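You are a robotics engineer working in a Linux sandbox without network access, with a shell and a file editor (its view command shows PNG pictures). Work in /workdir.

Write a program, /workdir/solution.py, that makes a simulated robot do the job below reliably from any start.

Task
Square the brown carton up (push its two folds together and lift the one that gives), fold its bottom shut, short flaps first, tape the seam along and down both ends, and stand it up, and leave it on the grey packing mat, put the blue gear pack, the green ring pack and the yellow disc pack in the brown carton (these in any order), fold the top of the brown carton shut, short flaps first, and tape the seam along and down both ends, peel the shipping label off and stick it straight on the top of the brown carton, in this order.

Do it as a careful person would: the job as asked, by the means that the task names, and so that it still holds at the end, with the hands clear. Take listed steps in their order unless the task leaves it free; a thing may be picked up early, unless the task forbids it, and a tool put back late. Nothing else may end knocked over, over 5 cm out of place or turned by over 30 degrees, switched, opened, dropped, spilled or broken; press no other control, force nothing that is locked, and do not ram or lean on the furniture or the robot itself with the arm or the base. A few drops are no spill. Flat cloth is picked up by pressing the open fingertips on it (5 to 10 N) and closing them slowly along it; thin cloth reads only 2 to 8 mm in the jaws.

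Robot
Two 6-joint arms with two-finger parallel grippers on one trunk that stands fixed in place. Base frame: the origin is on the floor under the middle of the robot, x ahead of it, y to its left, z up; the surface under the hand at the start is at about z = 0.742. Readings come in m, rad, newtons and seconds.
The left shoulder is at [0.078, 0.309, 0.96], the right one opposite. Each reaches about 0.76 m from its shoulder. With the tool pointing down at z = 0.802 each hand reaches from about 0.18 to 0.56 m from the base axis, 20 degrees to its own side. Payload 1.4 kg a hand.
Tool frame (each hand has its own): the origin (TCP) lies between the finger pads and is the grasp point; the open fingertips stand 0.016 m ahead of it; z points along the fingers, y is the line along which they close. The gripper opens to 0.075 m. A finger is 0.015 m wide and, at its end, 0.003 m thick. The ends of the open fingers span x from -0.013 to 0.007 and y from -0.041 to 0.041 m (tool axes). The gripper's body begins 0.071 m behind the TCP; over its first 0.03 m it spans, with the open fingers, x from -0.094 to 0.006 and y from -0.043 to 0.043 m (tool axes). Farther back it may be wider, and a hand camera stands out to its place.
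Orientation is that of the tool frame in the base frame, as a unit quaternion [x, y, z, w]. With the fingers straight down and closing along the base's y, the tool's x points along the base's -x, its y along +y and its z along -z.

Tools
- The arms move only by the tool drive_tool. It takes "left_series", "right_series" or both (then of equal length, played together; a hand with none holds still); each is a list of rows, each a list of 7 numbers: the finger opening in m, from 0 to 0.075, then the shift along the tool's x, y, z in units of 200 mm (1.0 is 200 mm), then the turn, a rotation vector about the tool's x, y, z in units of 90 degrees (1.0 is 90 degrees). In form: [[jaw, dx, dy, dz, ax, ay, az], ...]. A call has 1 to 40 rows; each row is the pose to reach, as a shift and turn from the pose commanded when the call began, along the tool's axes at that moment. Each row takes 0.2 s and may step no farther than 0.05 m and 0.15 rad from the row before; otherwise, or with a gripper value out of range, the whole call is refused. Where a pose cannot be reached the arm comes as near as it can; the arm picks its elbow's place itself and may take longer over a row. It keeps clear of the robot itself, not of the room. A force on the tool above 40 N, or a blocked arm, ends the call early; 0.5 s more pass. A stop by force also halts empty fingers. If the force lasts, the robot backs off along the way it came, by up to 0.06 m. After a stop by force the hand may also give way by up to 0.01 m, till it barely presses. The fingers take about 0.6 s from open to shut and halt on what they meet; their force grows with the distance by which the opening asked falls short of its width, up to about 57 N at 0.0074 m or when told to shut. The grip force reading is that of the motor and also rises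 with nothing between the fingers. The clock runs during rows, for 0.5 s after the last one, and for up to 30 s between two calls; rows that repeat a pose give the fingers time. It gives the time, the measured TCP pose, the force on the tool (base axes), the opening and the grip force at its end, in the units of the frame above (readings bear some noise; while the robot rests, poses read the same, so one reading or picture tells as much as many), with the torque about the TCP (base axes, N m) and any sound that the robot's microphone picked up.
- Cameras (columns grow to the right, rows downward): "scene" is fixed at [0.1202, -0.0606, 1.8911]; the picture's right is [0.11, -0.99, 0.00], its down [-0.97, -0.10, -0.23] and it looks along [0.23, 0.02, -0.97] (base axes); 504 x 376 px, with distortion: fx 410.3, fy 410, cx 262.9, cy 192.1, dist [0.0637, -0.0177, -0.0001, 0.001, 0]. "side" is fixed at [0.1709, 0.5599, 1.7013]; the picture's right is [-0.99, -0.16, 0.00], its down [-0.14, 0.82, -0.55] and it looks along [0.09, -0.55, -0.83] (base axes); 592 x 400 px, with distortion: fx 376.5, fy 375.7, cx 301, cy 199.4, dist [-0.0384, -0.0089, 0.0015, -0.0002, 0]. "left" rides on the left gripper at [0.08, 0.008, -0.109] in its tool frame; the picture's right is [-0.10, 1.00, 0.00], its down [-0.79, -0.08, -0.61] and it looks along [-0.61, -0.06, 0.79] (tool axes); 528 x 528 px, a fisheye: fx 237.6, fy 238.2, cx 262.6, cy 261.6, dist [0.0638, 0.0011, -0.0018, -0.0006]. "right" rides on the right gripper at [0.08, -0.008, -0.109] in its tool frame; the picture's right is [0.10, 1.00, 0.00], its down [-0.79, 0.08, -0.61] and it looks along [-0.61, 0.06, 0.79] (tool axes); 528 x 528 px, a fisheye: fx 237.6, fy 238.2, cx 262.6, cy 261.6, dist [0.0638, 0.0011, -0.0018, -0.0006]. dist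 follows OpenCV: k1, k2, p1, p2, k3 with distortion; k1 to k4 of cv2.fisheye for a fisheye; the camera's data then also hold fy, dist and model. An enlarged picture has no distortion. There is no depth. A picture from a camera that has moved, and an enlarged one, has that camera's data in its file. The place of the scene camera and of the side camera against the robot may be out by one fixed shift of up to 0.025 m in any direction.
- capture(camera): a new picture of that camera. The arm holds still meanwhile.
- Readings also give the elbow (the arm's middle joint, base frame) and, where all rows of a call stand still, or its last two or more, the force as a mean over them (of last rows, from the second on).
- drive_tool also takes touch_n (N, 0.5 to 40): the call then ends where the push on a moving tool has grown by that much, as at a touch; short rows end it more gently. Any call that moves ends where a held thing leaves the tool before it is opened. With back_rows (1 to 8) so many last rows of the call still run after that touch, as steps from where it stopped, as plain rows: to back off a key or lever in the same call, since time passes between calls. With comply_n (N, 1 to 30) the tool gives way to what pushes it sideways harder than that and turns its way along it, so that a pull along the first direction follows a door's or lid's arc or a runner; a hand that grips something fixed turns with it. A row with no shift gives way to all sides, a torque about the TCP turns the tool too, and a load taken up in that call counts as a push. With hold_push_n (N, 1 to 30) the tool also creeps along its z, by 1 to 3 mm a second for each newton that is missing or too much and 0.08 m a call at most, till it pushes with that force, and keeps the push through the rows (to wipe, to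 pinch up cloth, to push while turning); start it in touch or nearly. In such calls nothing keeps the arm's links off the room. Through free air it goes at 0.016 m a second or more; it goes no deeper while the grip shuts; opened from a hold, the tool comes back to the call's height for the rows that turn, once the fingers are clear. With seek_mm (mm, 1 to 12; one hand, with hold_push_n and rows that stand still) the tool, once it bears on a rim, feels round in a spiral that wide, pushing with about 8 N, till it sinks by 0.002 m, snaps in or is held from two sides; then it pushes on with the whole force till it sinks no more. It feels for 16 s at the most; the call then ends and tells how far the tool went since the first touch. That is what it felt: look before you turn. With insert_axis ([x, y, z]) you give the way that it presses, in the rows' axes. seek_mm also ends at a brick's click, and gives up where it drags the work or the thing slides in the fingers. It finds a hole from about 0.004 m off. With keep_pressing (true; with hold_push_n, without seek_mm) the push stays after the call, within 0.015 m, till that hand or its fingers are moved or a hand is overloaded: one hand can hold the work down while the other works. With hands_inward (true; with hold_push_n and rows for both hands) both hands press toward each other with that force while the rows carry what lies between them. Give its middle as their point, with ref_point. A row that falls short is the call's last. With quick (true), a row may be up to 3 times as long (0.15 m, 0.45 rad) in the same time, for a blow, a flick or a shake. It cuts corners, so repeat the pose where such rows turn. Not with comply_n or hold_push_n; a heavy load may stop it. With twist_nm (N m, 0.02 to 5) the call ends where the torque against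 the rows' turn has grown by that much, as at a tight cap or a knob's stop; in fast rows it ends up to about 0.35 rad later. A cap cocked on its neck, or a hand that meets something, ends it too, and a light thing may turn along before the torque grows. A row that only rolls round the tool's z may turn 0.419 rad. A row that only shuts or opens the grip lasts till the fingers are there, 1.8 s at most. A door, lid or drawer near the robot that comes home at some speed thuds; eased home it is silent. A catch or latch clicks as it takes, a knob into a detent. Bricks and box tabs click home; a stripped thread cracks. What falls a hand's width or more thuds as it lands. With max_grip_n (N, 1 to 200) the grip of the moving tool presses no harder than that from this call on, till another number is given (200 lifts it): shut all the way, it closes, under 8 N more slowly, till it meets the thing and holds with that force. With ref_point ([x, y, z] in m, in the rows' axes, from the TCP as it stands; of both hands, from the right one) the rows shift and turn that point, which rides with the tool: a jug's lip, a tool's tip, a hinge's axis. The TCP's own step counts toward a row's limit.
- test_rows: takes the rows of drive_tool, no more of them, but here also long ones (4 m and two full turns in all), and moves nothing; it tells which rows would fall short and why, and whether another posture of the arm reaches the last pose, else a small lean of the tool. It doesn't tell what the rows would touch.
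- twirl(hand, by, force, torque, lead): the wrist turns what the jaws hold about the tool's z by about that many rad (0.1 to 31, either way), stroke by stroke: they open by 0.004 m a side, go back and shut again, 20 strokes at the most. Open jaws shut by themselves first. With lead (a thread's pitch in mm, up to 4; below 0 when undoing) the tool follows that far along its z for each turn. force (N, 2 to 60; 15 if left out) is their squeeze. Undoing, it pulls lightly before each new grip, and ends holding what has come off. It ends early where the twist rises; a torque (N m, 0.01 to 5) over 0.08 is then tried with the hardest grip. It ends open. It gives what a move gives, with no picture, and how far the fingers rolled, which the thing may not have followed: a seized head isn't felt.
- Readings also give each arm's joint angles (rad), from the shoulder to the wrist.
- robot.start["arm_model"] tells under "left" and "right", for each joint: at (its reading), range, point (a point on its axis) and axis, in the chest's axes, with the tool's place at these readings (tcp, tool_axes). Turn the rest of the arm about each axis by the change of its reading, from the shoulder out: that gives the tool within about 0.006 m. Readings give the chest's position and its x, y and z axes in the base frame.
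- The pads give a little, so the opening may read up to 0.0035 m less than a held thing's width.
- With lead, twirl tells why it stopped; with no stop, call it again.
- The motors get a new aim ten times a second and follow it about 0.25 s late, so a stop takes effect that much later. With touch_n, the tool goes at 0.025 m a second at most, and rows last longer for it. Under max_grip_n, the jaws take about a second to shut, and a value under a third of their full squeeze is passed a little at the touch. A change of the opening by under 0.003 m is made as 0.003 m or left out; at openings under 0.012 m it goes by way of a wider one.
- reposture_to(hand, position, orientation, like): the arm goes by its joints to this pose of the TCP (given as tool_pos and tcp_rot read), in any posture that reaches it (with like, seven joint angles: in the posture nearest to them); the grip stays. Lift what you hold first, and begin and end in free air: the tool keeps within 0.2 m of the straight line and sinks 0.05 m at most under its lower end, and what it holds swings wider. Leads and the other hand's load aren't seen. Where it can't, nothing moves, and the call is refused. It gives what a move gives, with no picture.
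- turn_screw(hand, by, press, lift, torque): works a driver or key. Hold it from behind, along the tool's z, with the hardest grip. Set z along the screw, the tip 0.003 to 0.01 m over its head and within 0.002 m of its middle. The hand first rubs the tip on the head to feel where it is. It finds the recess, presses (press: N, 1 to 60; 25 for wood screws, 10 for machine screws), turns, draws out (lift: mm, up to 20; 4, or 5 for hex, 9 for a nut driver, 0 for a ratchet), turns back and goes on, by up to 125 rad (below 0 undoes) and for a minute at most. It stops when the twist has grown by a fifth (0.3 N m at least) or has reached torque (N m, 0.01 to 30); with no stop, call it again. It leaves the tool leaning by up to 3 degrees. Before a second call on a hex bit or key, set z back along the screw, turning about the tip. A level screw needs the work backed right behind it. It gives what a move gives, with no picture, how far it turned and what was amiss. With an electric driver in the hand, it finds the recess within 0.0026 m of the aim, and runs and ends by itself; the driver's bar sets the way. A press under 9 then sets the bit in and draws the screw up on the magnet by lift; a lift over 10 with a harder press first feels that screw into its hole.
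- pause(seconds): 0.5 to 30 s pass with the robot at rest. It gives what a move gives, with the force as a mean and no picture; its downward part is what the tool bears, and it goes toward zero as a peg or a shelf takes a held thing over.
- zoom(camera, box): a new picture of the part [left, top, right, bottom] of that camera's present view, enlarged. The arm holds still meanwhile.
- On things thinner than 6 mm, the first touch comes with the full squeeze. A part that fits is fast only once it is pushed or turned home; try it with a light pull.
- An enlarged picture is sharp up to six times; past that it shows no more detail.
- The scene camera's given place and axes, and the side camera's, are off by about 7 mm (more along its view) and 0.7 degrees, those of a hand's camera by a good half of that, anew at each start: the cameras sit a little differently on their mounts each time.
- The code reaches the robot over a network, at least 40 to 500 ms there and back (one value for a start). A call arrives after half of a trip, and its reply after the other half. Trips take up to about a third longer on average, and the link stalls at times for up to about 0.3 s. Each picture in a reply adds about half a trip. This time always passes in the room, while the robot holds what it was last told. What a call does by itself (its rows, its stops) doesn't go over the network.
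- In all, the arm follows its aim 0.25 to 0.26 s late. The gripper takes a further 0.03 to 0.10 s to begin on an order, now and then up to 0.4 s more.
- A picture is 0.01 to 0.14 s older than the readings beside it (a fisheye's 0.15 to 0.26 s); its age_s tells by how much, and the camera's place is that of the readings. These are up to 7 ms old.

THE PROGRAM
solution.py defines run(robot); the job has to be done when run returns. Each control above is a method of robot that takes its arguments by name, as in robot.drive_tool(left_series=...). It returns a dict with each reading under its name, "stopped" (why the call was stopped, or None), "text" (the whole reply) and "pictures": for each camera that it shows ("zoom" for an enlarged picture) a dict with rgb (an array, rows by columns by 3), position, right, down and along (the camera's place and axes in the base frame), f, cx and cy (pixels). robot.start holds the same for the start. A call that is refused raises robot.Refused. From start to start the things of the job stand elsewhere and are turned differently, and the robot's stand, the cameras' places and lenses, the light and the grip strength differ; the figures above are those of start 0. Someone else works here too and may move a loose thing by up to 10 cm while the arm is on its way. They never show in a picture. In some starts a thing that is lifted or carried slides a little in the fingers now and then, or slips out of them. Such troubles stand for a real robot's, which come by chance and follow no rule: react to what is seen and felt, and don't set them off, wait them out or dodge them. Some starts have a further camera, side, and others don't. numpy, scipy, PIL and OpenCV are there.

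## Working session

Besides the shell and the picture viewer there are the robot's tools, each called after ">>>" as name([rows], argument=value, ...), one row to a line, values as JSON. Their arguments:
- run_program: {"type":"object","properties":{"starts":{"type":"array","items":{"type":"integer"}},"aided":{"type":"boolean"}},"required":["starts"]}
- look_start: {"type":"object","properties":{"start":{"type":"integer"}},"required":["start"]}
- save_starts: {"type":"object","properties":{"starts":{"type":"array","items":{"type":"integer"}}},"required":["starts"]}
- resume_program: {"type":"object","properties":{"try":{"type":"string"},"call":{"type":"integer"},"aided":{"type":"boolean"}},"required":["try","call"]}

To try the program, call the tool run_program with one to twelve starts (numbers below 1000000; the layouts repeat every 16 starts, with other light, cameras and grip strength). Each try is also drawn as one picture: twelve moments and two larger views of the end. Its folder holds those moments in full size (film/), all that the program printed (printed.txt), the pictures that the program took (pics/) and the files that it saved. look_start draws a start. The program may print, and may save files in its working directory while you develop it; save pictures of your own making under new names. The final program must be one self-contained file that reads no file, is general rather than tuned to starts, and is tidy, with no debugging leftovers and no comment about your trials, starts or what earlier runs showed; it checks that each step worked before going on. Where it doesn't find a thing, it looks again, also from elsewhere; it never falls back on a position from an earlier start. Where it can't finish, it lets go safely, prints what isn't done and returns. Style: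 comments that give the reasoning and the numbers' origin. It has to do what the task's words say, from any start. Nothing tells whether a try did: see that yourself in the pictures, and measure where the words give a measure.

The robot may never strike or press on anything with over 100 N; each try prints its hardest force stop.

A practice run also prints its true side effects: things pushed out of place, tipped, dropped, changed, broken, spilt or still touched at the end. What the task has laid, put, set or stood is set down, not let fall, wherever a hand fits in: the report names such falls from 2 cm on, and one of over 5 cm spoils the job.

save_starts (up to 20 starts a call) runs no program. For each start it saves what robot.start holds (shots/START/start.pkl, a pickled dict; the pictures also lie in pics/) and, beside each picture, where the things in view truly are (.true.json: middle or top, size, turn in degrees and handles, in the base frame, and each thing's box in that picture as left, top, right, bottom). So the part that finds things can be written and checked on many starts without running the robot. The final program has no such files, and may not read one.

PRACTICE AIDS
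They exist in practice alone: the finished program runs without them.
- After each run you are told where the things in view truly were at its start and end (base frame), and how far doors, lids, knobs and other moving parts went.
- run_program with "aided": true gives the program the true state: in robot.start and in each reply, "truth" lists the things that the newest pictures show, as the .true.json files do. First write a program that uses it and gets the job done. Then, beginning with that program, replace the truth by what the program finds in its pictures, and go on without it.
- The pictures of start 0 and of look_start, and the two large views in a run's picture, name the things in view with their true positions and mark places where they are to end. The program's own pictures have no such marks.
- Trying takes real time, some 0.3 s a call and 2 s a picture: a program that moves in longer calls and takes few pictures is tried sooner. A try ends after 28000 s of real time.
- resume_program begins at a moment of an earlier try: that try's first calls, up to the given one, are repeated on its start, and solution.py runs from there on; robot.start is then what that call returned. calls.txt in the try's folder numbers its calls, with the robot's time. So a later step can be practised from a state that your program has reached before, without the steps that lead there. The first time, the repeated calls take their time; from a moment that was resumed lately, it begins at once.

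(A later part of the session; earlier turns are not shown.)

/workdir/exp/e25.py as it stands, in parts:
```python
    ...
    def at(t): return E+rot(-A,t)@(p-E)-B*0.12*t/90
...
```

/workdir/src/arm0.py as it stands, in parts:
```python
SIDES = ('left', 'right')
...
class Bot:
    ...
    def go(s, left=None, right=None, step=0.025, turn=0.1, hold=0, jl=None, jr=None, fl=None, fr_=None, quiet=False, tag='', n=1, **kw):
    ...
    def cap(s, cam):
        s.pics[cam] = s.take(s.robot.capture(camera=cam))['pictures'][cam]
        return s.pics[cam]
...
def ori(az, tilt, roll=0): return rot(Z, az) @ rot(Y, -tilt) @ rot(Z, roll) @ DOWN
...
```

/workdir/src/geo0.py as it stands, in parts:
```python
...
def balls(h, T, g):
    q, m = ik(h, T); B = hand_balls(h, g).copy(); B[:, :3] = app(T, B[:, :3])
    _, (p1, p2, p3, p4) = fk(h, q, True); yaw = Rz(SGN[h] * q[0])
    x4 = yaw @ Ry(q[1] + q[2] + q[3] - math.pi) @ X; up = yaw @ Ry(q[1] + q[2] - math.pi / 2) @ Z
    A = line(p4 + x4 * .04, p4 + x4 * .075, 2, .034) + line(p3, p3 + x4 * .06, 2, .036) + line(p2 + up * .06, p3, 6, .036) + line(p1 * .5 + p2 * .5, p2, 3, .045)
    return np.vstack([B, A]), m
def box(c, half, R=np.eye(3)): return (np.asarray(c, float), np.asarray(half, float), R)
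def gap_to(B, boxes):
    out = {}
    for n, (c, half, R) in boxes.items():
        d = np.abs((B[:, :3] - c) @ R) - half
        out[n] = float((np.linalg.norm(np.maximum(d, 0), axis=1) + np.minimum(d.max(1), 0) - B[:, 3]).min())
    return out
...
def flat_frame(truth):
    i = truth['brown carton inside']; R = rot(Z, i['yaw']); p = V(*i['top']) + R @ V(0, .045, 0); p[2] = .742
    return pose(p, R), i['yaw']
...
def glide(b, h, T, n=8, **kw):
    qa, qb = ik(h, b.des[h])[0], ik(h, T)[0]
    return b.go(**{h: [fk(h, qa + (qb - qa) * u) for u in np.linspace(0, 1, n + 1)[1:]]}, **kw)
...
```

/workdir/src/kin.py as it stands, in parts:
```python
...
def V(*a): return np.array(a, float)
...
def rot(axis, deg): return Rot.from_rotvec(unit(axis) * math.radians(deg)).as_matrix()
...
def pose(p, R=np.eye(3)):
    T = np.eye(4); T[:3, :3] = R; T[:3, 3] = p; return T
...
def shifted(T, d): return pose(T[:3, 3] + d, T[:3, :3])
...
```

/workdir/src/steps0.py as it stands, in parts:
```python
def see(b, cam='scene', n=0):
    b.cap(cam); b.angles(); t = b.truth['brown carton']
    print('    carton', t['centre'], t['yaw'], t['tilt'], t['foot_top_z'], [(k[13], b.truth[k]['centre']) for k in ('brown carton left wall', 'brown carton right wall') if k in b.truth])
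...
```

```bash
cd /workdir && cat src/kin.py src/arm0.py src/geo0.py src/cam0.py; cat lastm.sh mk.sh mont.py lib.py
```

```text
import math
import numpy as np
import cv2
from scipy.spatial.transform import Rotation as Rot
np.set_printoptions(precision=4, suppress=True, linewidth=200)

X, Y, Z = np.eye(3)
def V(*a): return np.array(a, float)
def unit(v):
    v = np.asarray(v, float); return v / np.linalg.norm(v)
def rot(axis, deg): return Rot.from_rotvec(unit(axis) * math.radians(deg)).as_matrix()
def logR(R): return Rot.from_matrix(R).as_rotvec()
def expR(v): return Rot.from_rotvec(v).as_matrix()
def pose(p, R=np.eye(3)):
    T = np.eye(4); T[:3, :3] = R; T[:3, 3] = p; return T
def inv(T): return pose(-T[:3, :3].T @ T[:3, 3], T[:3, :3].T)
def app(T, p): return np.asarray(p) @ T[:3, :3].T + T[:3, 3]
def shifted(T, d): return pose(T[:3, 3] + d, T[:3, :3])
def aim(z, x=None, y=None):
    z = unit(z)
    if x is not None:
        x = unit(x - z * (z @ x)); y = np.cross(z, x)
    else:
        y = unit(y - z * (z @ y)); x = np.cross(y, z)
    return np.column_stack([x, y, z])
def mix(A, B, s):
    return pose(A[:3, 3] * (1 - s) + B[:3, 3] * s, A[:3, :3] @ expR(s * logR(A[:3, :3].T @ B[:3, :3])))
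DOWN = aim(-Z, x=-X)
BASE = {'left': V(0.06, 0.3, 0.96), 'right': V(0.06, -0.3, 0.96)}
SGN = {'left': -1, 'right': 1}
LO = V(-2.583, -1.536, 0.035, -1.536, 0.035, -2.059)
HI = V(3.019, 2.059, 3.054, 1.536, 3.107, 2.059)
def Ry(a):
    c, s = math.cos(a), math.sin(a); return np.array([[c, 0, s], [0, 1, 0], [-s, 0, c]])
def Rz(a):
    c, s = math.cos(a), math.sin(a); return np.array([[c, -s, 0], [s, c, 0], [0, 0, 1]])
def Rx(a):
    c, s = math.cos(a), math.sin(a); return np.array([[1, 0, 0], [0, c, -s], [0, s, c]])
def fk(side, q, links=False):
    s = SGN[side]; h = math.pi / 2
    R = Rz(s * q[0]); p1 = BASE[side] + R @ V(0.02, 0, 0)
    R = R @ Ry(q[1]); p2 = p1 + R @ V(0, 0, 0.264)
    R = R @ Ry(q[2] - h); p3 = p2 + R @ V(0.245, 0, 0.06)
    R = R @ Ry(q[3] - h); p4 = p3 + R @ V(0, 0, -0.074)
    R = R @ Rx(-s * (q[4] - h)) @ Rz(-s * q[5])
    T = pose(p4 + R @ V(-0.044, 0, -0.1663), R @ DOWN)
    return (T, [p1, p2, p3, p4]) if links else T
def ik(side, T):
    """Elbow-up solution; returns (q, margin) with margin in rad to the nearest limit (negative: out of reach)."""
    s = SGN[side]; h = math.pi / 2
    R = T[:3, :3] @ DOWN.T
    w = T[:3, 3] - R @ V(-0.044, 0, -0.1663) - BASE[side]
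    yaw = math.atan2(w[1], w[0])
    M = Rz(-yaw) @ R
    b = math.asin(np.clip(-M[1, 2], -1, 1)); a = math.atan2(M[0, 2], M[2, 2]); c = math.atan2(M[1, 0], M[1, 1])
    r = math.hypot(w[0], w[1]) - 0.02 + 0.074 * math.sin(a); z = w[2] + 0.074 * math.cos(a)
    l1, l2 = 0.264, math.hypot(0.245, 0.06); d = math.hypot(r, z)
    ce = (d * d - l1 * l1 - l2 * l2) / (2 * l1 * l2)
    e = math.acos(np.clip(ce, -1, 1))
    q1 = math.atan2(r, z) - math.atan2(l2 * math.sin(e), l1 + l2 * math.cos(e))
    q2 = e + math.atan2(0.06, 0.245)
    q = V(s * yaw, q1, q2, a - q1 - q2 + math.pi, h - s * b, -s * c)
    m = min((q - LO).min(), (HI - q).min(), (l1 + l2 - d) * 10)
    return q, m

SIDES = ('left', 'right')
KP = V(80, 80, 80, 10, 10, 10)
BAND = V(0.006, 0.019, 0.017, 0.024, 0.019, 0.018)
def jac(side, q):
    T, (p1, p2, p3, p4) = fk(side, q, True); s = SGN[side]
    y = Rz(s * q[0]) @ Y
    ax = [s * Z, y, y, y, -s * Rz(s * q[0]) @ Ry(q[1] + q[2] + q[3] - math.pi) @ X, s * T[:3, 2]]
    ps = [BASE[side], p1, p2, p3, p4, p4]
    return np.array([np.r_[np.cross(a, T[:3, 3] - p), a] for a, p in zip(ax, ps)]).T
TIP = V(0, 0, 0.016)
class Bot:
    def __init__(s, robot):
        s.robot = robot; s.truth = {}
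        s.take(robot.start)
        s.log = []; s.pics = dict(robot.start.get('pictures') or {})
        s.S = None
        if robot.start.get('time', 1) > 0:
            import glob, pickle
            best = (9, None, None)
            for f in sorted(glob.glob('/workdir/runs/*/state.pkl'), reverse=True)[:40]:
                for e in pickle.load(open(f, 'rb')):
                    d = 0.01 * abs(e['time'] - robot.start['time']) + sum(abs(e['T'][h] - s.T[h]).max() for h in SIDES)
                    if d < best[0] and 'S' in e: best = (d, e, f)
            print('resumed', robot.start['time'], best[0], best[2], best[1]['time'])
            e = best[1]; s.S = e['S']; s.truth = {**e['truth'], **s.truth}
        else:
            s.S = dict(des=dict(s.T), cmd=dict(s.T), jaw={h: 0.075 for h in SIDES}, fr={h: np.zeros(6) for h in SIDES}, push={h: np.zeros(3) for h in SIDES},
                       at={h: TIP for h in SIDES}, mass={h: (0, TIP) for h in SIDES}, mem={})
        s.__dict__.update(s.S)
        if robot.start['time'] == 0:
            for h in SIDES:
                T = s.T[h]
                s.take(robot.reposture_to(hand=h, position=T[:3, 3].tolist(), orientation=Rot.from_matrix(T[:3, :3]).as_quat().tolist()))
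            s.save()
    def save(s):
        import pickle, copy
        s.log.append(copy.deepcopy(dict(time=s.r['time'], T=s.T, S=s.S, F=s.F, M=s.M, q=s.q, truth=s.truth, stopped=s.r['stopped'], text=s.r['text'])))
        pickle.dump(s.log, open('state.pkl', 'wb'))
    def take(s, r):
        if 'left_tool_pos' in r:
            s.r = r
            s.T = {h: pose(r[h + '_tool_pos'], Rot.from_quat(r[h + '_tcp_rot']).as_matrix()) for h in SIDES}
            s.F = {h: np.array(r[h + '_ft_force']) for h in SIDES}
            s.M = {h: np.array(r[h + '_ft_torque']) for h in SIDES}
            s.q = {h: np.delete(r[h + '_joint angles'], 2) for h in SIDES}
            s.gap = {h: r[h + '_finger_gap'] for h in SIDES}
        for t in r.get('truth') or []:
            s.truth[t['name']] = t
        return r
    def command(s, h, T, F, last):
        q, m = ik(h, T)
        q = np.clip(q, LO + 0.01, HI - 0.01); q[2] = max(q[2], 0.3)
        s.fr[h] = np.clip(s.fr[h] + (q - last) / 0.002, -1, 1)
        mass, cog = s.mass[h]; W = Z * 9.81 * mass
        w = np.r_[F + W, np.cross(T[:3, :3] @ s.at[h], F) + np.cross(T[:3, :3] @ cog, W)]
        qc = np.clip(q + BAND * s.fr[h] + jac(h, q).T @ w / KP, LO + 0.005, HI - 0.005); qc[2] = max(qc[2], 0.27)
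        return q, fk(h, qc), m
    def go(s, left=None, right=None, step=0.025, turn=0.1, hold=0, jl=None, jr=None, fl=None, fr_=None, quiet=False, tag='', n=1, **kw):
        way = {h: (w if isinstance(w, list) else [w]) for h, w in (('left', left), ('right', right)) if w is not None}
        m = max([len(w) for w in way.values()] or [1]); force = {}
        for h, j, f in (('left', jl, fl), ('right', jr, fr_)):
            if j is not None: s.jaw[h] = j
            if (j is not None or f is not None) and h not in way: way[h] = [s.des[h]] * m
            force[h] = [s.push[h]] * m if f is None else f if isinstance(f, list) else [s.push[h] + (f - s.push[h]) * (i + 1) / m for i in range(m)]
        seq = {h: [] for h in way}; last = {h: ik(h, s.des[h])[0] for h in way}; worst = {h: 9 for h in way}
        for i in range(m):
            k = n
            for h in way:
                A, B = s.des[h], way[h][i]
                k = max(k, math.ceil(np.linalg.norm(B[:3, 3] - A[:3, 3]) / step - 1e-6), math.ceil(np.linalg.norm(logR(A[:3, :3].T @ B[:3, :3])) / turn - 1e-6))
            for h in way:
                for j in range(k):
                    u = (j + 1) / k
                    last[h], C, mg = s.command(h, mix(s.des[h], way[h][i], u), s.push[h] * (1 - u) + force[h][i] * u, last[h]); seq[h].append(C); worst[h] = min(worst[h], mg)
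                s.des[h] = way[h][i]; s.push[h] = np.array(force[h][i], float)
        for h in way:
            if worst[h] < 0: print('  !! reach', h, round(worst[h], 3), ik(h, s.des[h])[0])
        rows = {h: [] for h in way}; cur = dict(s.cmd)
        for i in range(len(next(iter(seq.values())))):
            k = max(max(math.ceil(np.linalg.norm(seq[h][i][:3, 3] - cur[h][:3, 3]) / 0.048), math.ceil(np.linalg.norm(logR(cur[h][:3, :3].T @ seq[h][i][:3, :3])) / 0.145), 1) for h in way)
            for h in way:
                rows[h] += [mix(cur[h], seq[h][i], (j + 1) / k) for j in range(k)]; cur[h] = seq[h][i]
        for h in way: rows[h] += [cur[h]] * hold
        N = len(next(iter(rows.values())))
        for a in range(0, N, 40):
            args = {}
            for h in way:
                Ci = inv(s.cmd[h]); D = [Ci @ T for T in rows[h][a:a + 40]]
                args[h + '_series'] = [[float(s.jaw[h])] + (d[:3, 3] / 0.2).tolist() + (logR(d[:3, :3]) / (math.pi / 2)).tolist() for d in D]
            r = s.take(s.robot.drive_tool(**args, **kw))
            for h in way: s.cmd[h] = rows[h][a:a + 40][-1]
            extra = [l[:170] for l in r['text'].split('\n') if not l.startswith(('time', 'left_', 'right_', 'chest', 'left joints', 'right joints', 'stops so far'))]
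            if extra: print('   >>', extra)
            if r['stopped'] or 'out of reach' in r['text']:
                for h in way: s.cmd[h] = s.des[h] = s.T[h].copy(); s.push[h] = np.zeros(3)
                s.save(); break
            s.save()
        if not quiet:
            for h in way: s.tell(h, tag)
        return r
    def felt(s, h):
        """force that the tool exerts at s.at, by the joints' lag beyond their friction"""
        q = s.q[h]; J = jac(h, q); T = s.T[h]; mass, cog = s.mass[h]; W = Z * 9.81 * mass
        tau = KP * (ik(h, s.cmd[h])[0] - q - BAND * s.fr[h]) - J.T @ np.r_[W, np.cross(T[:3, :3] @ cog, W)]
        Jp = J[:3] + np.cross(J[3:].T, T[:3, :3] @ s.at[h]).T; w = 1 / (KP * BAND)
        return np.linalg.lstsq(Jp.T * w[:, None], tau * w, rcond=None)[0]
    def tell(s, h, tag=''):
        f = lambda v, k=1: '[' + ' '.join('%.*f' % (k, x) for x in v) + ']'
        print('t%.1f' % s.r['time'], tag, h[0], f(s.T[h][:3, 3], 3), 'e', f((s.T[h][:3, 3] - s.des[h][:3, 3]) * 1000, 0), f(np.degrees(logR(s.T[h][:3, :3] @ s.des[h][:3, :3].T)), 0), 'push', f(s.felt(h), 0), 'F', f(s.F[h], 0), 'g%.1f' % (s.gap[h] * 1000))
    def cap(s, cam):
        s.pics[cam] = s.take(s.robot.capture(camera=cam))['pictures'][cam]
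        return s.pics[cam]
    def zoom(s, cam, box):
        return s.take(s.robot.zoom(camera=cam, box=[int(b) for b in box]))['pictures']['zoom']
    def zoom_at(s, cam, p, size):
        pic = s.pics.get(cam) or s.cap(cam); u = project(pic, p); d = np.linalg.norm(p - pic['position']); w = pic['f'] * size / d / 2
        H, W = pic['rgb'].shape[:2]; w = min(max(w, W / 12), W / 2 - 1); h = w * H / W
        cx = np.clip(u[0], w, W - w); cy = np.clip(u[1], h, H - h)
        return s.zoom(cam, [cx - w, cy - h, cx + w, cy + h])
    def show(s, *keys):
        for n, t in s.truth.items():
            if any(k in n for k in keys):
                print('   ', n, {k: v for k, v in t.items() if k not in ('name', 'box', 'moves', 'shut_open', 'size')})
    def angles(s):
        print('    ang', ' '.join('%s=%.0f' % (''.join(w[0] for w in n.split()[2:4]), t['now']) for n, t in sorted(s.truth.items(), key=lambda a: a[0].split()[3:4]) if 'now' in t))
def tip_at(p, R): return pose(np.asarray(p) - R @ TIP, R)
def ori(az, tilt, roll=0): return rot(Z, az) @ rot(Y, -tilt) @ rot(Z, roll) @ DOWN
def put(p, R, at=TIP): return pose(np.asarray(p) - R @ at, R)
def servo(b, h, T, at=TIP, axes=(0, 1, 2), tol=0.001, tries=3, **kw):
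    """go to T and work off what is left by shifting the aim"""
    b.go(**{h: T}, hold=1, **kw); off = np.zeros(3); m = np.zeros(3); m[list(axes)] = 1
    for _ in range(tries):
        e = (app(T, at) - app(b.T[h], at)) * m
        if np.abs(e).max() < tol: break
        off += e * 0.8
        b.go(**{h: shifted(T, off)}, hold=1, quiet=True)
    print('   servo', h, ((app(b.T[h], at) - app(T, at)) * 1000).round(1), (off * 1000).round(1))
def floor(b, h, p, R, at=TIP, down=0.025):
    b.at[h] = at
    b.go(**{h: put(p + Z * 0.015, R, at)}, quiet=True)
    zs = []
    for d in (0.005, -0.002, -0.009):
        b.go(**{h: put(p + Z * d, R, at)}, step=0.004, hold=1, quiet=True)
        zs.append(app(b.T[h], at)[2])
    print('   floor', h, np.array(zs), b.F[h], b.felt(h))
    return zs[-1]

def line(a, b, n, r): return [(*(V(*a) + (V(*b) - V(*a)) * u), r) for u in np.linspace(0, 1, n)]
def finger_balls(g, s):
    y = lambda d: s * (g / 2 + d)
    return (line((.005, y(.002), .006), (.007, y(.002), -.05), 5, .002) + line((-.015, y(.002), .004), (-.09, y(.002), -.05), 6, .002)
            + line((.004, y(.006), .003), (.006, y(.033), -.05), 5, .002) + line((-.015, y(.006), .003), (-.06, y(.033), -.05), 5, .002)
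            + line((0, y(.026), -.062), (-.092, y(.026), -.062), 5, .012))
def hand_balls(h, g):
    b = finger_balls(g, 1) + finger_balls(g, -1)
    for y in (-.033, 0, .033): b += line((-.002, y, -.08), (-.086, y, -.08), 4, .012)
    b += line((-.044, 0, -.115), (-.044, 0, -.175), 3, .033) + line((0, 0, -.12), (.06, 0, -.115), 4, .009) + [(.08, -SGN[h] * .008, -.109, .018)]
    return np.array(b)
def balls(h, T, g):
    q, m = ik(h, T); B = hand_balls(h, g).copy(); B[:, :3] = app(T, B[:, :3])
    _, (p1, p2, p3, p4) = fk(h, q, True); yaw = Rz(SGN[h] * q[0])
    x4 = yaw @ Ry(q[1] + q[2] + q[3] - math.pi) @ X; up = yaw @ Ry(q[1] + q[2] - math.pi / 2) @ Z
    A = line(p4 + x4 * .04, p4 + x4 * .075, 2, .034) + line(p3, p3 + x4 * .06, 2, .036) + line(p2 + up * .06, p3, 6, .036) + line(p1 * .5 + p2 * .5, p2, 3, .045)
    return np.vstack([B, A]), m
def box(c, half, R=np.eye(3)): return (np.asarray(c, float), np.asarray(half, float), R)
def gap_to(B, boxes):
    out = {}
    for n, (c, half, R) in boxes.items():
        d = np.abs((B[:, :3] - c) @ R) - half
        out[n] = float((np.linalg.norm(np.maximum(d, 0), axis=1) + np.minimum(d.max(1), 0) - B[:, 3]).min())
    return out
def gap_between(A, B): return float((np.linalg.norm(A[:, None, :3] - B[None, :, :3], axis=2) - A[:, None, 3] - B[None, :, 3]).min())
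def gun_boxes(G):
    R = G[:3, :3]
    return {'handle': box(app(G, V(-.088, -.017, 0)), (.065, .011, .016), R), 'roll': box(app(G, V(.034, .008, 0)), (.05, .05, .029), R), 'head': box(app(G, V(.12, -.04, 0)), (.032, .024, .029), R)}
def world(truth):
    m = V(*truth['grey packing mat']['top'])
    W = {'bar': box((.06, 0, .86), (.12, .42, .033)), 'table': box((m[0] + .2, 0, .7), (.435, 1, .042)),
         'leaflet': box((m[0] + .33, m[1] - .15, .87), (.005, .21, .16), rot(Y, 30))}
    W.update(gun_boxes(pose(V(m[0] - .016, m[1] - .341, .769), rot(Z, 10))))
    for n, t in truth.items():
        if n.endswith('pack'): W[n.split()[0]] = box(t['centre'], V(*t['size']) / 2, rot(Z, t['yaw']))
    t = truth['shipping label']; R = rot(Z, t['yaw'])
    W['feeder'] = box(V(*t['centre']) + R @ V(0, .06, -.0375), (.06, .059, .0375), R)
    return W
def check(h, T, g, W):
    B, m = balls(h, T, g); d = gap_to(B, W); k = sorted(d, key=d.get)[:3]
    return 'm%.2f ' % m + ' '.join('%s %.0f' % (n, d[n] * 1000) for n in k)
def load_truth(s):
    import glob, json
    T = {}
    for f in glob.glob('/workdir/shots/%d/pics/*.true.json' % s):
        d = json.load(open(f))
        for t in (d if isinstance(d, list) else d.get('things', d)): T[t['name']] = t
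    return T
def flat_frame(truth):
    i = truth['brown carton inside']; R = rot(Z, i['yaw']); p = V(*i['top']) + R @ V(0, .045, 0); p[2] = .742
    return pose(p, R), i['yaw']
ROLLER = V(.140, -.0505, 0)
def gun_pose(p, t, pitch):
    c, s = math.cos(math.radians(pitch)), math.sin(math.radians(pitch))
    u = -t * c - Z * s; v = -t * s + Z * c; R = np.column_stack([u, v, np.cross(u, v)])
    return pose(p - R @ ROLLER, R)
def glide(b, h, T, n=8, **kw):
    qa, qb = ik(h, b.des[h])[0], ik(h, T)[0]
    return b.go(**{h: [fk(h, qa + (qb - qa) * u) for u in np.linspace(0, 1, n + 1)[1:]]}, **kw)
def claw(A, th, psi=20):
    Rr = rot(-A, th); z = A * math.cos(math.radians(psi)) + Rr @ np.cross(Z, A) * math.sin(math.radians(psi))
    return aim(z, y=Rr @ Z)
def rclaw(A, th, psi=40):
    Rr = rot(-A, th); z = -A * math.cos(math.radians(psi)) + Rr @ np.cross(Z, A) * math.sin(math.radians(psi))
    return aim(z, x=-A)

def project(pic, P):
    P = np.asarray(P, float); Q = (P - pic['position']) @ np.array([pic['right'], pic['down'], pic['along']]).T
    x, y, z = Q[..., 0], Q[..., 1], Q[..., 2]; k = pic.get('dist'); fy = pic.get('fy', pic['f'])
    if pic.get('model') == 'fisheye':
        r = np.hypot(x, y) + 1e-12; t = np.arctan2(r, z); t2 = t * t
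        d = t * (1 + t2 * (k[0] + t2 * (k[1] + t2 * (k[2] + t2 * k[3])))) / r
        u, v = x * d, y * d
    else:
        u, v = x / z, y / z
        if k is not None:
            r2 = u * u + v * v; g = 1 + r2 * (k[0] + r2 * (k[1] + r2 * k[4]))
            u, v = u * g + 2 * k[2] * u * v + k[3] * (r2 + 2 * u * u), v * g + k[2] * (r2 + 2 * v * v) + 2 * k[3] * u * v
    return np.stack([pic['cx'] + pic['f'] * u, pic['cy'] + fy * v], -1)

#!/bin/bash
# lastm.sh cols scale [glob] [sed range]: montage of the newest run's own pictures -> tmp/a.png
d=$(ls -d /workdir/runs/* | sort -V | tail -1); cd $d/pics
python3 /workdir/mont.py /workdir/tmp/a.png $1 $2 $(ls ${3:-*.png} | grep -v '^000' | sed -n "${4:-p}")
#!/bin/bash
cat /workdir/src/kin.py /workdir/src/arm0.py /workdir/src/cam0.py /workdir/src/geo0.py /workdir/src/steps0.py "$@" > /workdir/solution.py; python3 -m py_compile /workdir/solution.py; date
import sys, cv2, numpy as np
# usage: mont.py out cols scale files...
out=sys.argv[1]; cols=int(sys.argv[2]); sc=float(sys.argv[3]); fs=sys.argv[4:]
ims=[cv2.imread(f) for f in fs]
ims=[cv2.resize(i,None,fx=sc,fy=sc,interpolation=cv2.INTER_AREA if sc<1 else cv2.INTER_CUBIC) for i in ims]
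H=max(i.shape[0] for i in ims); W=max(i.shape[1] for i in ims)
rows=(len(ims)+cols-1)//cols
M=np.zeros((rows*H,cols*W,3),np.uint8)
for k,(i,f) in enumerate(zip(ims,fs)):
    r,c=divmod(k,cols); M[r*H:r*H+i.shape[0],c*W:c*W+i.shape[1]]=i
    cv2.putText(M,f.split('/')[-1][:-4],(c*W+3,r*H+14),0,0.5,(0,255,255),1)
cv2.imwrite(out,M)
for _f in ('kin','arm0','cam0','geo0'): exec(open('/workdir/src/%s.py'%_f).read())
MATS=[(.385,-.25),(.435,-.3),(.385,-.3),(.485,-.2),(.585,-.25),(.535,-.35),(.385,-.25),(.585,-.3),(.385,-.2),(.435,-.25),(.485,-.15),(.435,-.25),(.485,-.25),(.485,-.2),(.385,-.3),(.385,-.25)]
```

>>> resume_program(try="040_start19", call=29, aided=true)

```text
start 19: the program ran to its end; ended at 80 s after 19 calls; force stops 0; side effects: none; picture: runs/041_start19/film.png
truly, at the start (base frame, m): brown carton middle [0.476, -0.088, 0.744], turned -76.0 degrees; grey packing mat top [0.485, -0.2, 0.742], turned -90.0 degrees; blue gear pack middle [0.498, 0.085, 0.754], turned -175.0 degrees; brown carton inside top [0.432, -0.099, 0.82], turned -76.0 degrees; green ring pack middle [0.328, 0.078, 0.755], turned 153.0 degrees; yellow disc pack middle [0.386, 0.29, 0.754], turned -104.0 degrees; shipping label middle [0.665, 0.059, 0.815], turned -75.0 degrees; brown carton left bottom flap middle [0.385, -0.074, 0.75], turned to 0.0 degrees (shut 90.0, open 0.0); brown carton front bottom flap middle [0.389, -0.109, 0.744], turned to 0.0 degrees (shut 90.0, open 0.0); brown carton left wall middle [0.467, -0.054, 0.75], turned to 2.0 degrees (shut 90.0, open 0.0); brown carton back bottom flap middle [0.425, -0.255, 0.753], turned to 0.0 degrees (shut 90.0, open 0.0); brown carton right bottom flap middle [0.437, -0.288, 0.746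], turned to -0.0 degrees (shut 90.0, open 0.0); brown carton back wall middle [0.511, -0.234, 0.753], turned to 178.0 degrees (shut 90.0, open 0.0); brown carton left top flap middle [0.55, -0.034, 0.75], turned to 0.0 degrees (shut 90.0, open 0.0); brown carton front top flap middle [0.562, -0.067, 0.744], turned to 0.0 degrees (shut 90.0, open 0.0); brown carton right wall middle [0.519, -0.268, 0.746], turned to 2.0 degrees (shut 90.0, open 0.0)
truly, at the end (base frame, m): brown carton middle [0.493, -0.069, 0.744], turned -73.0 degrees; grey packing mat top [0.485, -0.2, 0.742], turned -90.0 degrees; blue gear pack middle [0.498, 0.085, 0.754], turned -175.0 degrees; brown carton inside top [0.45, -0.082, 0.82], turned -73.0 degrees; green ring pack middle [0.328, 0.078, 0.755], turned 153.0 degrees; yellow disc pack middle [0.386, 0.29, 0.754], turned -104.0 degrees; shipping label middle [0.665, 0.059, 0.815], turned -75.0 degrees; brown carton right wall middle [0.529, -0.186, 0.82], turned to 82.3 degrees (shut 90.0, open 0.0); brown carton left wall middle [0.463, 0.028, 0.82], turned to 82.3 degrees (shut 90.0, open 0.0); brown carton back wall middle [0.499, -0.088, 0.896], turned to 97.7 degrees (shut 90.0, open 0.0); brown carton left top flap middle [0.544, 0.052, 0.82], turned to 1.3 degrees (shut 90.0, open 0.0); brown carton right top flap middle [0.61, -0.16, 0.82], turned to -0.0 degrees (shut 90.0, open 0.0); brown carton back top flap middle [0.584, -0.062, 0.896], turned to 0.0 degrees (shut 90.0, open 0.0); brown carton right bottom flap middle [0.448, -0.211, 0.82], turned to -0.0 degrees (shut 90.0, open 0.0); brown carton back bottom flap middle [0.414, -0.115, 0.896], turned to 0.0 degrees (shut 90.0, open 0.0); brown carton left bottom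 flap middle [0.381, 0.003, 0.82], turned to -0.0 degrees (shut 90.0, open 0.0)
truly, parts that move: brown carton left bottom flap turns from 90 (shut) to 0 (open) degrees: 0 at the start, 0 to 0 on the way, -0 at the end; brown carton front bottom flap turns from 90 (shut) to 0 (open) degrees: 0 at the start, -0.1 to 0 on the way, 0 at the end; brown carton left wall turns from 90 (shut) to 0 (open) degrees: 2 at the start, 2 to 85.3 on the way, 82.3 at the end; brown carton back bottom flap turns from 90 (shut) to 0 (open) degrees: 0 at the start, 0 to 0 on the way, 0 at the end; brown carton right bottom flap turns from 90 (shut) to 0 (open) degrees: -0 at the start, -0 to -0 on the way, -0 at the end; brown carton back wall turns from 90 (shut) to 0 (open) degrees: 178 at the start, 45 to 178 on the way, 97.7 at the end; brown carton left top flap turns from 90 (shut) to 0 (open) degrees: 0 at the start, 0 to 1.3 on the way, 1.3 at the end; brown carton front top flap turns from 90 (shut) to 0 (open) degrees: 0 at the start, 0 to 0 on the way, 0 at the end
resumed 53.0 0.01380551612742639 /workdir/runs/040_start19/state.pkl 52.7
    ang lb=-0 fb=-0 bb=0 rb=-0 lt=0 ft=0 rt=-0 bt=-0 lw=85 bw=95 rw=85
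    carton [0.484, -0.088, 0.744] -77.0 0 [0.742, 0.746] [('l', [0.46, 0.015, 0.821]), ('r', [0.511, -0.202, 0.82])]
t68.2  l [0.428 0.026 0.789] e [0 3 -1] [0 1 1] push [1 -4 -0] F [-3 5 2] g0.0
t68.2  r [0.479 -0.216 0.782] e [-3 -3 -8] [-1 1 -0] push [-0 4 1] F [3 -5 -2] g0.0
    ang lb=-0 fb=0 bb=0 rb=-0 lt=1 ft=0 rt=-0 bt=-0 lw=81 bw=99 rw=81
    carton [0.484, -0.084, 0.744] -77.0 0 [0.742, 0.746] [('l', [0.462, 0.014, 0.82]), ('r', [0.511, -0.204, 0.82])]
t71.0  l [0.426 0.018 0.843] e [3 -4 2] [-1 -1 0] push [-1 0 2] F [0 2 -2] g0.0
t71.0  r [0.470 -0.213 0.833] e [-7 1 -9] [-0 2 0] push [0 3 1] F [1 0 -3] g0.0
    ang lb=-0 fb=0 bb=0 rb=-0 lt=1 ft=0 rt=-0 bt=-0 lw=67 bw=113 rw=67
    carton [0.478, -0.08, 0.764] -79.0 11 [0.74, 0.788] [('l', [0.461, 0.014, 0.819]), ('r', [0.503, -0.202, 0.861])]
t74.1  l [0.436 0.017 0.892] e [-2 -9 2] [-1 -1 -1] push [-0 1 1] F [-0 0 -2] g0.0
t74.1  r [0.485 -0.206 0.882] e [-7 5 -8] [-0 3 1] push [1 1 2] F [-4 -0 -0] g0.0
    ang lb=-0 fb=0 bb=0 rb=-0 lt=1 ft=0 rt=-0 bt=-0 lw=62 bw=118 rw=62
    carton [0.484, -0.075, 0.778] -77.0 19 [0.74, 0.816] [('l', [0.463, 0.017, 0.819]), ('r', [0.512, -0.189, 0.89])]
t76.9  l [0.467 0.023 0.922] e [-2 -10 9] [-2 -1 -2] push [0 -1 -0] F [-4 1 1] g0.0
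t76.9  r [0.517 -0.196 0.914] e [-7 7 1] [0 1 1] push [0 1 2] F [-6 1 -0] g0.0
    ang lb=-0 fb=0 bb=0 rb=-0 lt=1 ft=0 rt=-0 bt=0 lw=82 bw=98 rw=82
    carton [0.493, -0.069, 0.744] -73.0 0 [0.742, 0.745] [('l', [0.463, 0.028, 0.82]), ('r', [0.529, -0.186, 0.82])]
t79.3  l [0.493 0.027 0.920] e [-4 -12 9] [-2 -1 -2] push [0 0 0] F [-4 1 -0] g0.0
t79.3  r [0.545 -0.187 0.914] e [-7 10 3] [0 1 1] push [0 0 1] F [-7 0 -1] g0.0
    ang lb=-0 fb=0 bb=0 rb=-0 lt=1 ft=0 rt=-0 bt=0 lw=82 bw=98 rw=82
    carton [0.493, -0.069, 0.744] -73.0 0 [0.742, 0.745] [('l', [0.463, 0.028, 0.82]), ('r', [0.529, -0.186, 0.82])]
```

View /workdir/start0/pics/000_side.png

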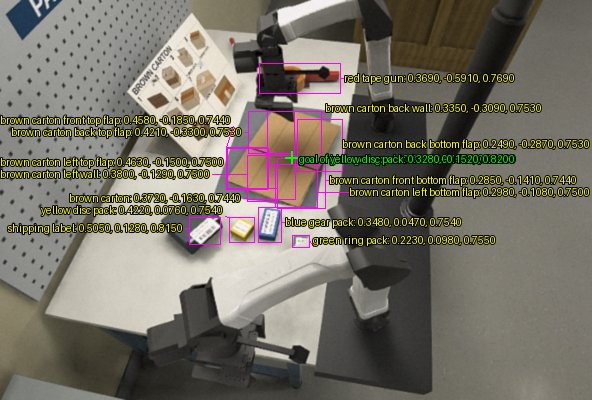

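```bash
cd /workdir && ls runs/041_start19/pics && ./lastm.sh 2 1.0 '*side.png'
```

```text
038_scene.json
038_scene.png
039_scene.json
039_scene.png
047_scene.json
047_scene.png
049_scene.json
049_scene.png
050_side.json
050_side.png
052_scene.json
052_scene.png
053_side.json
053_side.png
055_scene.json
055_scene.png
056_side.json
056_side.png
058_scene.json
058_scene.png
059_side.json
059_side.png
```

View /workdir/tmp/a.png

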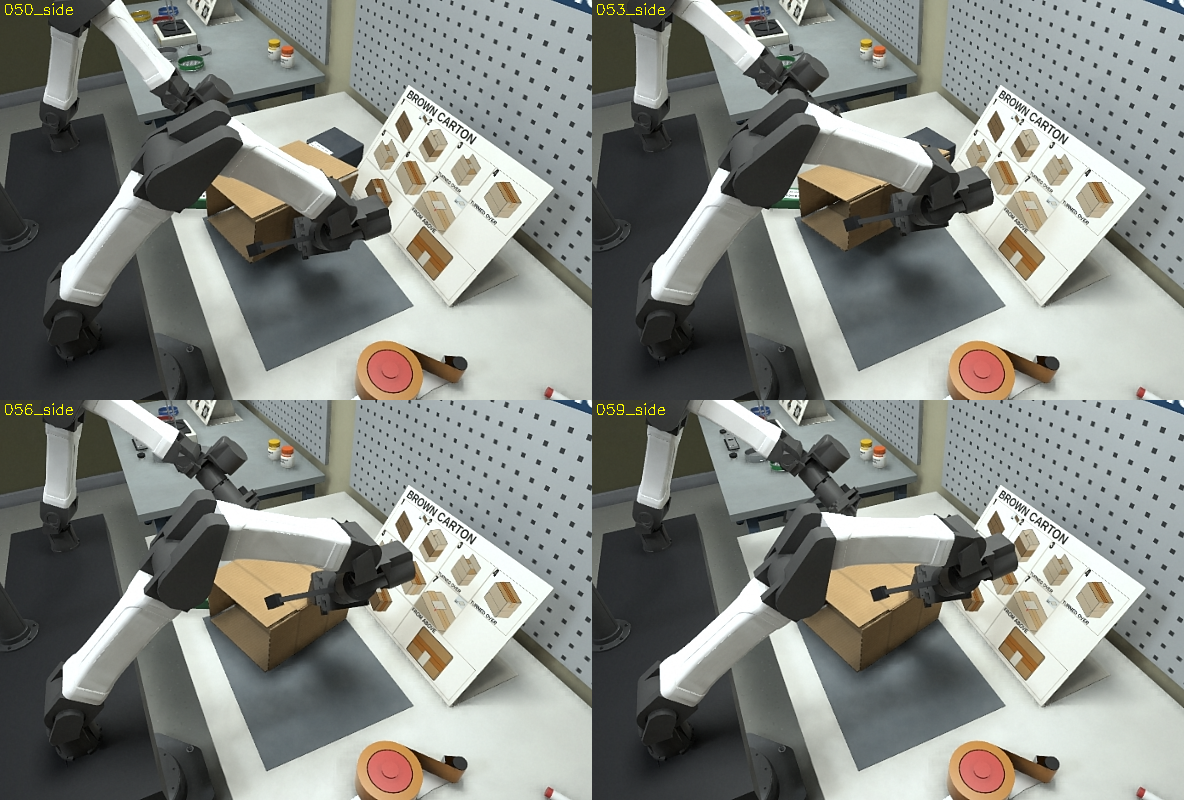

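```bash
cd /workdir
cat > tmp/s1.py <<'E'
exec(open('/workdir/lib.py').read())
def pinch(h,yaw,cen,th,lead,psi,roll,a0=0):
    # carton centre cen (xy), turned th about -A; lowest edge on mat
    Rc=rot(Z,yaw)@rot(-X,th); s,c=math.sin(math.radians(th)),math.cos(math.radians(th))
    Cc=pose(V(cen[0],cen[1],.742+.1245*s+.077*c),Rc)
    Fl=Cc@pose(V(0,-.051,.077),rot(-X,lead))
    return Fl@pose(V(a0,-.052,0),ori(90+psi,90,roll))
for name,c0,c1 in (('near',(.45,-.2),(.40,-.2)),('mid',(.48,-.12),(.42,-.15)),('far',(.52,-.2),(.45,-.2))):
  for h in SIDES:
    res=[]
    for psi in range(-60,61,15):
      for roll in (90,-90):
        ms=[];bar=[]
        for th,lead,u in ((0,28,0),(20,28,.4),(40,28,.9),(60,20,1.3),(75,10,1.2),(90,0,1)):
            T=pinch(h,-90,V(*c0)*(1-u)+V(*c1)*u,th,lead,psi,roll); B,m=balls(h,T,0.004); ms.append(m); bar.append(gap_to(B,{'b':box((.06,0,.86),(.12,.42,.033))})['b'])
        res.append((min(ms),psi,roll,np.round(ms,2),round(min(bar),3)))
    res.sort(key=lambda r:-r[0]); print(name,h); [print('  ',r[1:]) for r in res[:3]]
E
python3 tmp/s1.py
```

```text
near left
   (-60, -90, array([ 0.74,  1.19,  0.71,  0.36,  0.16, -0.02]), 0.065)
   (-30, 90, array([-0.01, -0.22, -0.34, -0.37, -0.35, -0.38]), 0.07)
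   (-45, 90, array([ 0.07, -0.16, -0.33, -0.39, -0.39, -0.38]), 0.075)
near right
   (45, -90, array([0.26, 0.64, 0.63, 0.37, 0.3 , 0.25]), 0.08)
   (60, -90, array([0.28, 0.37, 0.45, 0.31, 0.25, 0.22]), 0.081)
   (60, 90, array([0.15, 0.33, 0.34, 0.27, 0.21, 0.16]), 0.065)
mid left
   (-60, -90, array([0.62, 1.13, 0.92, 0.49, 0.28, 0.09]), 0.079)
   (-30, 90, array([ 0.07, -0.13, -0.25, -0.29, -0.26, -0.25]), 0.071)
   (-45, 90, array([ 0.13, -0.08, -0.24, -0.32, -0.31, -0.28]), 0.086)
mid right
   (60, -90, array([0.45, 0.48, 0.48, 0.48, 0.45, 0.41]), 0.09)
   (45, -90, array([0.32, 0.42, 0.47, 0.49, 0.41, 0.35]), 0.08)
   (30, -90, array([0.24, 0.34, 0.38, 0.41, 0.33, 0.25]), 0.084)
far left
   (-45, 90, array([ 0.12, -0.1 , -0.27, -0.34, -0.34, -0.34]), 0.06)
   (-60, -90, array([ 0.82,  1.  ,  0.4 ,  0.07, -0.16, -0.4 ]), 0.065)
   (-60, 90, array([ 0.13, -0.11, -0.32, -0.44, -0.46, -0.47]), 0.064)
far right
   (45, -90, array([0.52, 0.66, 0.62, 0.32, 0.21, 0.09]), 0.105)
   (60, -90, array([0.32, 0.38, 0.45, 0.27, 0.17, 0.06]), 0.097)
   (30, -90, array([0.38, 0.55, 0.56, 0.31, 0.19, 0.05]), 0.104)
```

```bash
cd /workdir && cat > tmp/s2.py <<'E'
exec(open('/workdir/tmp/s1.py').read().split('for name')[0])
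for name,c0,c1 in (('near',(.45,-.2),(.40,-.2)),('mid',(.48,-.12),(.42,-.15)),('far',(.52,-.2),(.45,-.2))):
  for yaw in (-105,-90,-77):
    for psi in (0,15):
        ms=[];bar=[];h='right'
        for th,lead,u in ((0,35,0),(20,28,.4),(40,28,.9),(60,15,1.3),(75,0,1.2),(90,-15,1)):
            T=pinch(h,yaw,V(*c0)*(1-u)+V(*c1)*u,th,lead,psi,-90,.02); B,m=balls(h,T,0.004); ms.append(m); bar.append(gap_to(B,{'b':box((.06,0,.86),(.12,.42,.033))})['b'])
        print(name,yaw,psi,np.round(ms,2),round(min(bar),3))
E
python3 tmp/s2.py
```

```text
near -105 0 [-0.08 -0.04  0.04  0.1   0.12  0.14] 0.075
near -105 15 [0.15 0.15 0.19 0.23 0.24 0.26] 0.082
near -90 0 [0.2  0.36 0.37 0.35 0.38 0.39] 0.093
near -90 15 [0.19 0.51 0.51 0.41 0.47 0.5 ] 0.095
near -77 0 [0.24 0.66 0.51 0.34 0.4  0.5 ] 0.097
near -77 15 [0.34 0.76 0.48 0.32 0.38 0.48] 0.101
mid -105 0 [-0.28 -0.23 -0.11 -0.02  0.    0.02] 0.101
mid -105 15 [-0.04 -0.04  0.02  0.1   0.12  0.12] 0.101
mid -90 0 [0.15 0.16 0.22 0.26 0.27 0.27] 0.112
mid -90 15 [0.29 0.3  0.34 0.38 0.38 0.37] 0.112
mid -77 0 [0.36 0.46 0.48 0.32 0.37 0.46] 0.119
mid -77 15 [0.39 0.58 0.53 0.34 0.39 0.48] 0.12
far -105 0 [0.06 0.04 0.08 0.11 0.14 0.15] 0.13
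far -105 15 [0.21 0.19 0.2  0.23 0.24 0.25] 0.124
far -90 0 [0.4  0.39 0.39 0.31 0.36 0.4 ] 0.135
far -90 15 [0.42 0.5  0.5  0.38 0.42 0.5 ] 0.137
far -77 0 [0.47 0.66 0.49 0.3  0.33 0.41] 0.135
far -77 15 [0.58 0.78 0.45 0.27 0.3  0.37] 0.13
```

```bash
cd /workdir && cat >> src/geo0.py <<'E'
def pinch(yaw,cen,th,lead,psi=10,roll=-90,a0=0.02,d=.052,up=0):
    Rc=rot(Z,yaw)@rot(-X,th); s,c=math.sin(math.radians(th)),math.cos(math.radians(th))
    Fl=pose(V(cen[0],cen[1],.742+.1245*s+.077*c+up),Rc)@pose(V(0,-.051,.076),rot(-X,lead))
    return Fl@pose(V(a0,-d,0),ori(90+psi,90,roll))
E
cat > exp/e26.py <<'E'

def run(robot):
    b = Bot(robot); see(b)
    C, yaw = flat_frame(b.truth); A, B = C[:3, 0], C[:3, 1]; c0=C[:2,3]+A[:2]*0.006; c1=V(.42,-.16)
    b.at['right']=V(0,0,0)
    b.go(left=shifted(b.des['left'],Z*0.12-A*0.2),right=shifted(b.des['right'],Z*0.08+A*0.03),quiet=True)
    T0=pinch(yaw,c0,0,25)
    glide(b,'right',shifted(T0,-B*0.06+Z*0.03),quiet=True)
    b.go(right=shifted(T0,-B*0.04-Z*0.01),quiet=True)
    b.go(right=shifted(T0,-Z*0.012),step=0.01,hold=1); see(b); b.cap('side')
    b.go(right=T0,jr=0,n=3,hold=2); see(b); b.cap('side')
    for th,lead,u in ((20,28,.4),(40,28,.9),(60,15,1.3),(75,5,1.2),(90,0,1)):
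        b.go(right=pinch(yaw,c0*(1-u)+c1*u,th,lead),step=0.012,hold=1); see(b); b.cap('side')
    b.go(jr=0.04,hold=3); see(b)
E
./mk.sh exp/e26.py
```

```text
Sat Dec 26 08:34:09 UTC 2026
```

>>> resume_program(try="040_start19", call=29, aided=true)

```text
start 19: the program ran to its end; ended at 81 s after 27 calls; force stops 0; side effects: none; picture: runs/042_start19/film.png
truly, at the start (base frame, m): brown carton middle [0.476, -0.088, 0.744], turned -76.0 degrees; grey packing mat top [0.485, -0.2, 0.742], turned -90.0 degrees; blue gear pack middle [0.498, 0.085, 0.754], turned -175.0 degrees; brown carton inside top [0.432, -0.099, 0.82], turned -76.0 degrees; green ring pack middle [0.328, 0.078, 0.755], turned 153.0 degrees; yellow disc pack middle [0.386, 0.29, 0.754], turned -104.0 degrees; shipping label middle [0.665, 0.059, 0.815], turned -75.0 degrees; brown carton left bottom flap middle [0.385, -0.074, 0.75], turned to 0.0 degrees (shut 90.0, open 0.0); brown carton front bottom flap middle [0.389, -0.109, 0.744], turned to 0.0 degrees (shut 90.0, open 0.0); brown carton left wall middle [0.467, -0.054, 0.75], turned to 2.0 degrees (shut 90.0, open 0.0); brown carton back bottom flap middle [0.425, -0.255, 0.753], turned to 0.0 degrees (shut 90.0, open 0.0); brown carton right bottom flap middle [0.437, -0.288, 0.746], turned to -0.0 degrees (shut 90.0, open 0.0); brown carton back wall middle [0.511, -0.234, 0.753], turned to 178.0 degrees (shut 90.0, open 0.0); brown carton left top flap middle [0.55, -0.034, 0.75], turned to 0.0 degrees (shut 90.0, open 0.0); brown carton front top flap middle [0.562, -0.067, 0.744], turned to 0.0 degrees (shut 90.0, open 0.0); brown carton right wall middle [0.519, -0.268, 0.746], turned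 to 2.0 degrees (shut 90.0, open 0.0)
truly, at the end (base frame, m): brown carton middle [0.37, -0.156, 0.868], turned -79.0 degrees; grey packing mat top [0.485, -0.2, 0.742], turned -90.0 degrees; blue gear pack middle [0.498, 0.085, 0.754], turned -175.0 degrees; brown carton inside top [0.445, -0.141, 0.913], turned -79.0 degrees; green ring pack middle [0.328, 0.078, 0.755], turned 153.0 degrees; yellow disc pack middle [0.386, 0.29, 0.754], turned -104.0 degrees; shipping label middle [0.665, 0.059, 0.815], turned -75.0 degrees; brown carton back bottom flap middle [0.523, -0.145, 0.957], turned to 1.2 degrees (shut 90.0, open 0.0); brown carton back wall middle [0.523, -0.145, 0.868], turned to 97.3 degrees (shut 90.0, open 0.0); brown carton right bottom flap middle [0.468, -0.26, 0.953], turned to -0.0 degrees (shut 90.0, open 0.0); brown carton front bottom flap middle [0.37, -0.156, 0.957], turned to -0.1 degrees (shut 90.0, open 0.0); brown carton left bottom flap middle [0.426, -0.041, 0.953], turned to -0.0 degrees (shut 90.0, open 0.0); brown carton right wall middle [0.468, -0.26, 0.868], turned to 82.7 degrees (shut 90.0, open 0.0); brown carton left wall middle [0.426, -0.041, 0.868], turned to 82.7 degrees (shut 90.0, open 0.0); brown carton back top flap middle [0.523, -0.145, 0.78], turned to 0.9 degrees (shut 90.0, open 0.0); brown carton left top flap middle [0.426, -0.041, 0.784], turned to 1.3 degrees (shut 90.0, open 0.0)
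truly, parts that move: brown carton left bottom flap turns from 90 (shut) to 0 (open) degrees: 0 at the start, 0 to 0 on the way, -0 at the end; brown carton front bottom flap turns from 90 (shut) to 0 (open) degrees: 0 at the start, -0.1 to 0 on the way, -0.1 at the end; brown carton left wall turns from 90 (shut) to 0 (open) degrees: 2 at the start, 2 to 85.3 on the way, 82.7 at the end; brown carton back bottom flap turns from 90 (shut) to 0 (open) degrees: 0 at the start, -12.2 to 7.1 on the way, 1.2 at the end; brown carton right bottom flap turns from 90 (shut) to 0 (open) degrees: -0 at the start, -0 to -0 on the way, -0 at the end; brown carton back wall turns from 90 (shut) to 0 (open) degrees: 178 at the start, 94.7 to 178 on the way, 97.3 at the end; brown carton left top flap turns from 90 (shut) to 0 (open) degrees: 0 at the start, 0 to 1.3 on the way, 1.3 at the end; brown carton front top flap turns from 90 (shut) to 0 (open) degrees: 0 at the start, 0 to 4.9 on the way, 4.9 at the end
bb=0 rb=-0 lt=0 ft=0 rt=-0 bt=-0 lw=85 bw=95 rw=85
    carton [0.484, -0.088, 0.744] -77.0 0 [0.742, 0.746] [('l', [0.46, 0.015, 0.821]), ('r', [0.511, -0.202, 0.82])]
t63.2  r [0.394 -0.135 0.901] e [-1 0 -4] [-0 1 0] push [-0 -0 1] F [-3 1 1] g75.0
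    ang lb=-0 fb=-0 bb=0 rb=-0 lt=1 ft=0 rt=-0 bt=-0 lw=85 bw=95 rw=85
    carton [0.484, -0.088, 0.744] -77.0 0 [0.742, 0.746] [('l', [0.46, 0.015, 0.821]), ('r', [0.511, -0.202, 0.82])]
t65.6  r [0.399 -0.134 0.928] e [4 1 11] [-0 -3 1] push [2 1 -2] F [0 1 -2] g2.7
    ang lb=-0 fb=-0 bb=-12 rb=-0 lt=1 ft=0 rt=-0 bt=-0 lw=84 bw=96 rw=84
    carton [0.471, -0.089, 0.757] -77.0 8 [0.748, 0.766] [('l', [0.458, 0.016, 0.833]), ('r', [0.507, -0.203, 0.832])]
t68.4  r [0.419 -0.151 0.993] e [10 2 9] [0 -3 -0] push [-3 -1 0] F [-2 -0 -1] g2.6
    ang lb=-0 fb=-0 bb=-12 rb=-0 lt=1 ft=5 rt=-0 bt=-0 lw=79 bw=101 rw=79
    carton [0.415, -0.11, 0.804] -78.0 31 [0.776, 0.832] [('l', [0.434, -0.006, 0.869]), ('r', [0.479, -0.225, 0.868])]
t70.9  r [0.428 -0.173 1.021] e [6 2 1] [0 -1 -0] push [-1 -1 0] F [-4 1 -3] g2.6
    ang lb=-0 fb=-0 bb=-7 rb=-0 lt=1 ft=5 rt=-0 bt=-0 lw=77 bw=103 rw=77
    carton [0.344, -0.144, 0.848] -79.0 57 [0.805, 0.892] [('l', [0.388, -0.038, 0.889]), ('r', [0.431, -0.257, 0.888])]
t72.9  r [0.433 -0.195 1.018] e [2 -2 -3] [0 0 -0] push [-0 1 -1] F [-3 0 -2] g2.6
    ang lb=-0 fb=-0 bb=-7 rb=-0 lt=1 ft=5 rt=-0 bt=0 lw=75 bw=105 rw=75
    carton [0.325, -0.164, 0.858] -79.0 66 [0.811, 0.905] [('l', [0.375, -0.06, 0.888]), ('r', [0.417, -0.28, 0.888])]
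t75.3  r [0.465 -0.182 1.005] e [4 -1 3] [1 -1 -0] push [-1 1 -2] F [-4 -1 -0] g2.6
    ang lb=-0 fb=-0 bb=-1 rb=-0 lt=1 ft=5 rt=-0 bt=0 lw=77 bw=103 rw=77
    carton [0.339, -0.162, 0.864] -79.0 76 [0.815, 0.914] [('l', [0.392, -0.054, 0.883]), ('r', [0.435, -0.274, 0.883])]
  !! reach right -0.063 [0.1468 0.8405 0.716  1.5993 1.3968 1.4895]
t78.0  r [0.518 -0.157 0.976] e [20 5 7] [2 -6 -0] push [0 -0 -2] F [-7 -2 -2] g2.6
    ang lb=-0 fb=-0 bb=7 rb=-0 lt=1 ft=5 rt=-0 bt=1 lw=83 bw=97 rw=83
    carton [0.37, -0.156, 0.868] -79.0 90 [0.818, 0.919] [('l', [0.426, -0.04, 0.868]), ('r', [0.468, -0.26, 0.868])]
  !! reach right -0.063 [0.1468 0.8405 0.716  1.5993 1.3968 1.4895]
t80.2  r [0.519 -0.157 0.973] e [21 5 3] [1 -5 -0] push [-0 -0 -0] F [-4 -1 -2] g39.6
    ang lb=-0 fb=-0 bb=1 rb=-0 lt=1 ft=5 rt=-0 bt=1 lw=83 bw=97 rw=83
    carton [0.37, -0.156, 0.868] -79.0 90 [0.818, 0.919] [('l', [0.426, -0.041, 0.868]), ('r', [0.468, -0.26, 0.868])]
```

```bash
cd /workdir && ./lastm.sh 3 0.8 '*side.png'
```

```text
(no output)
```

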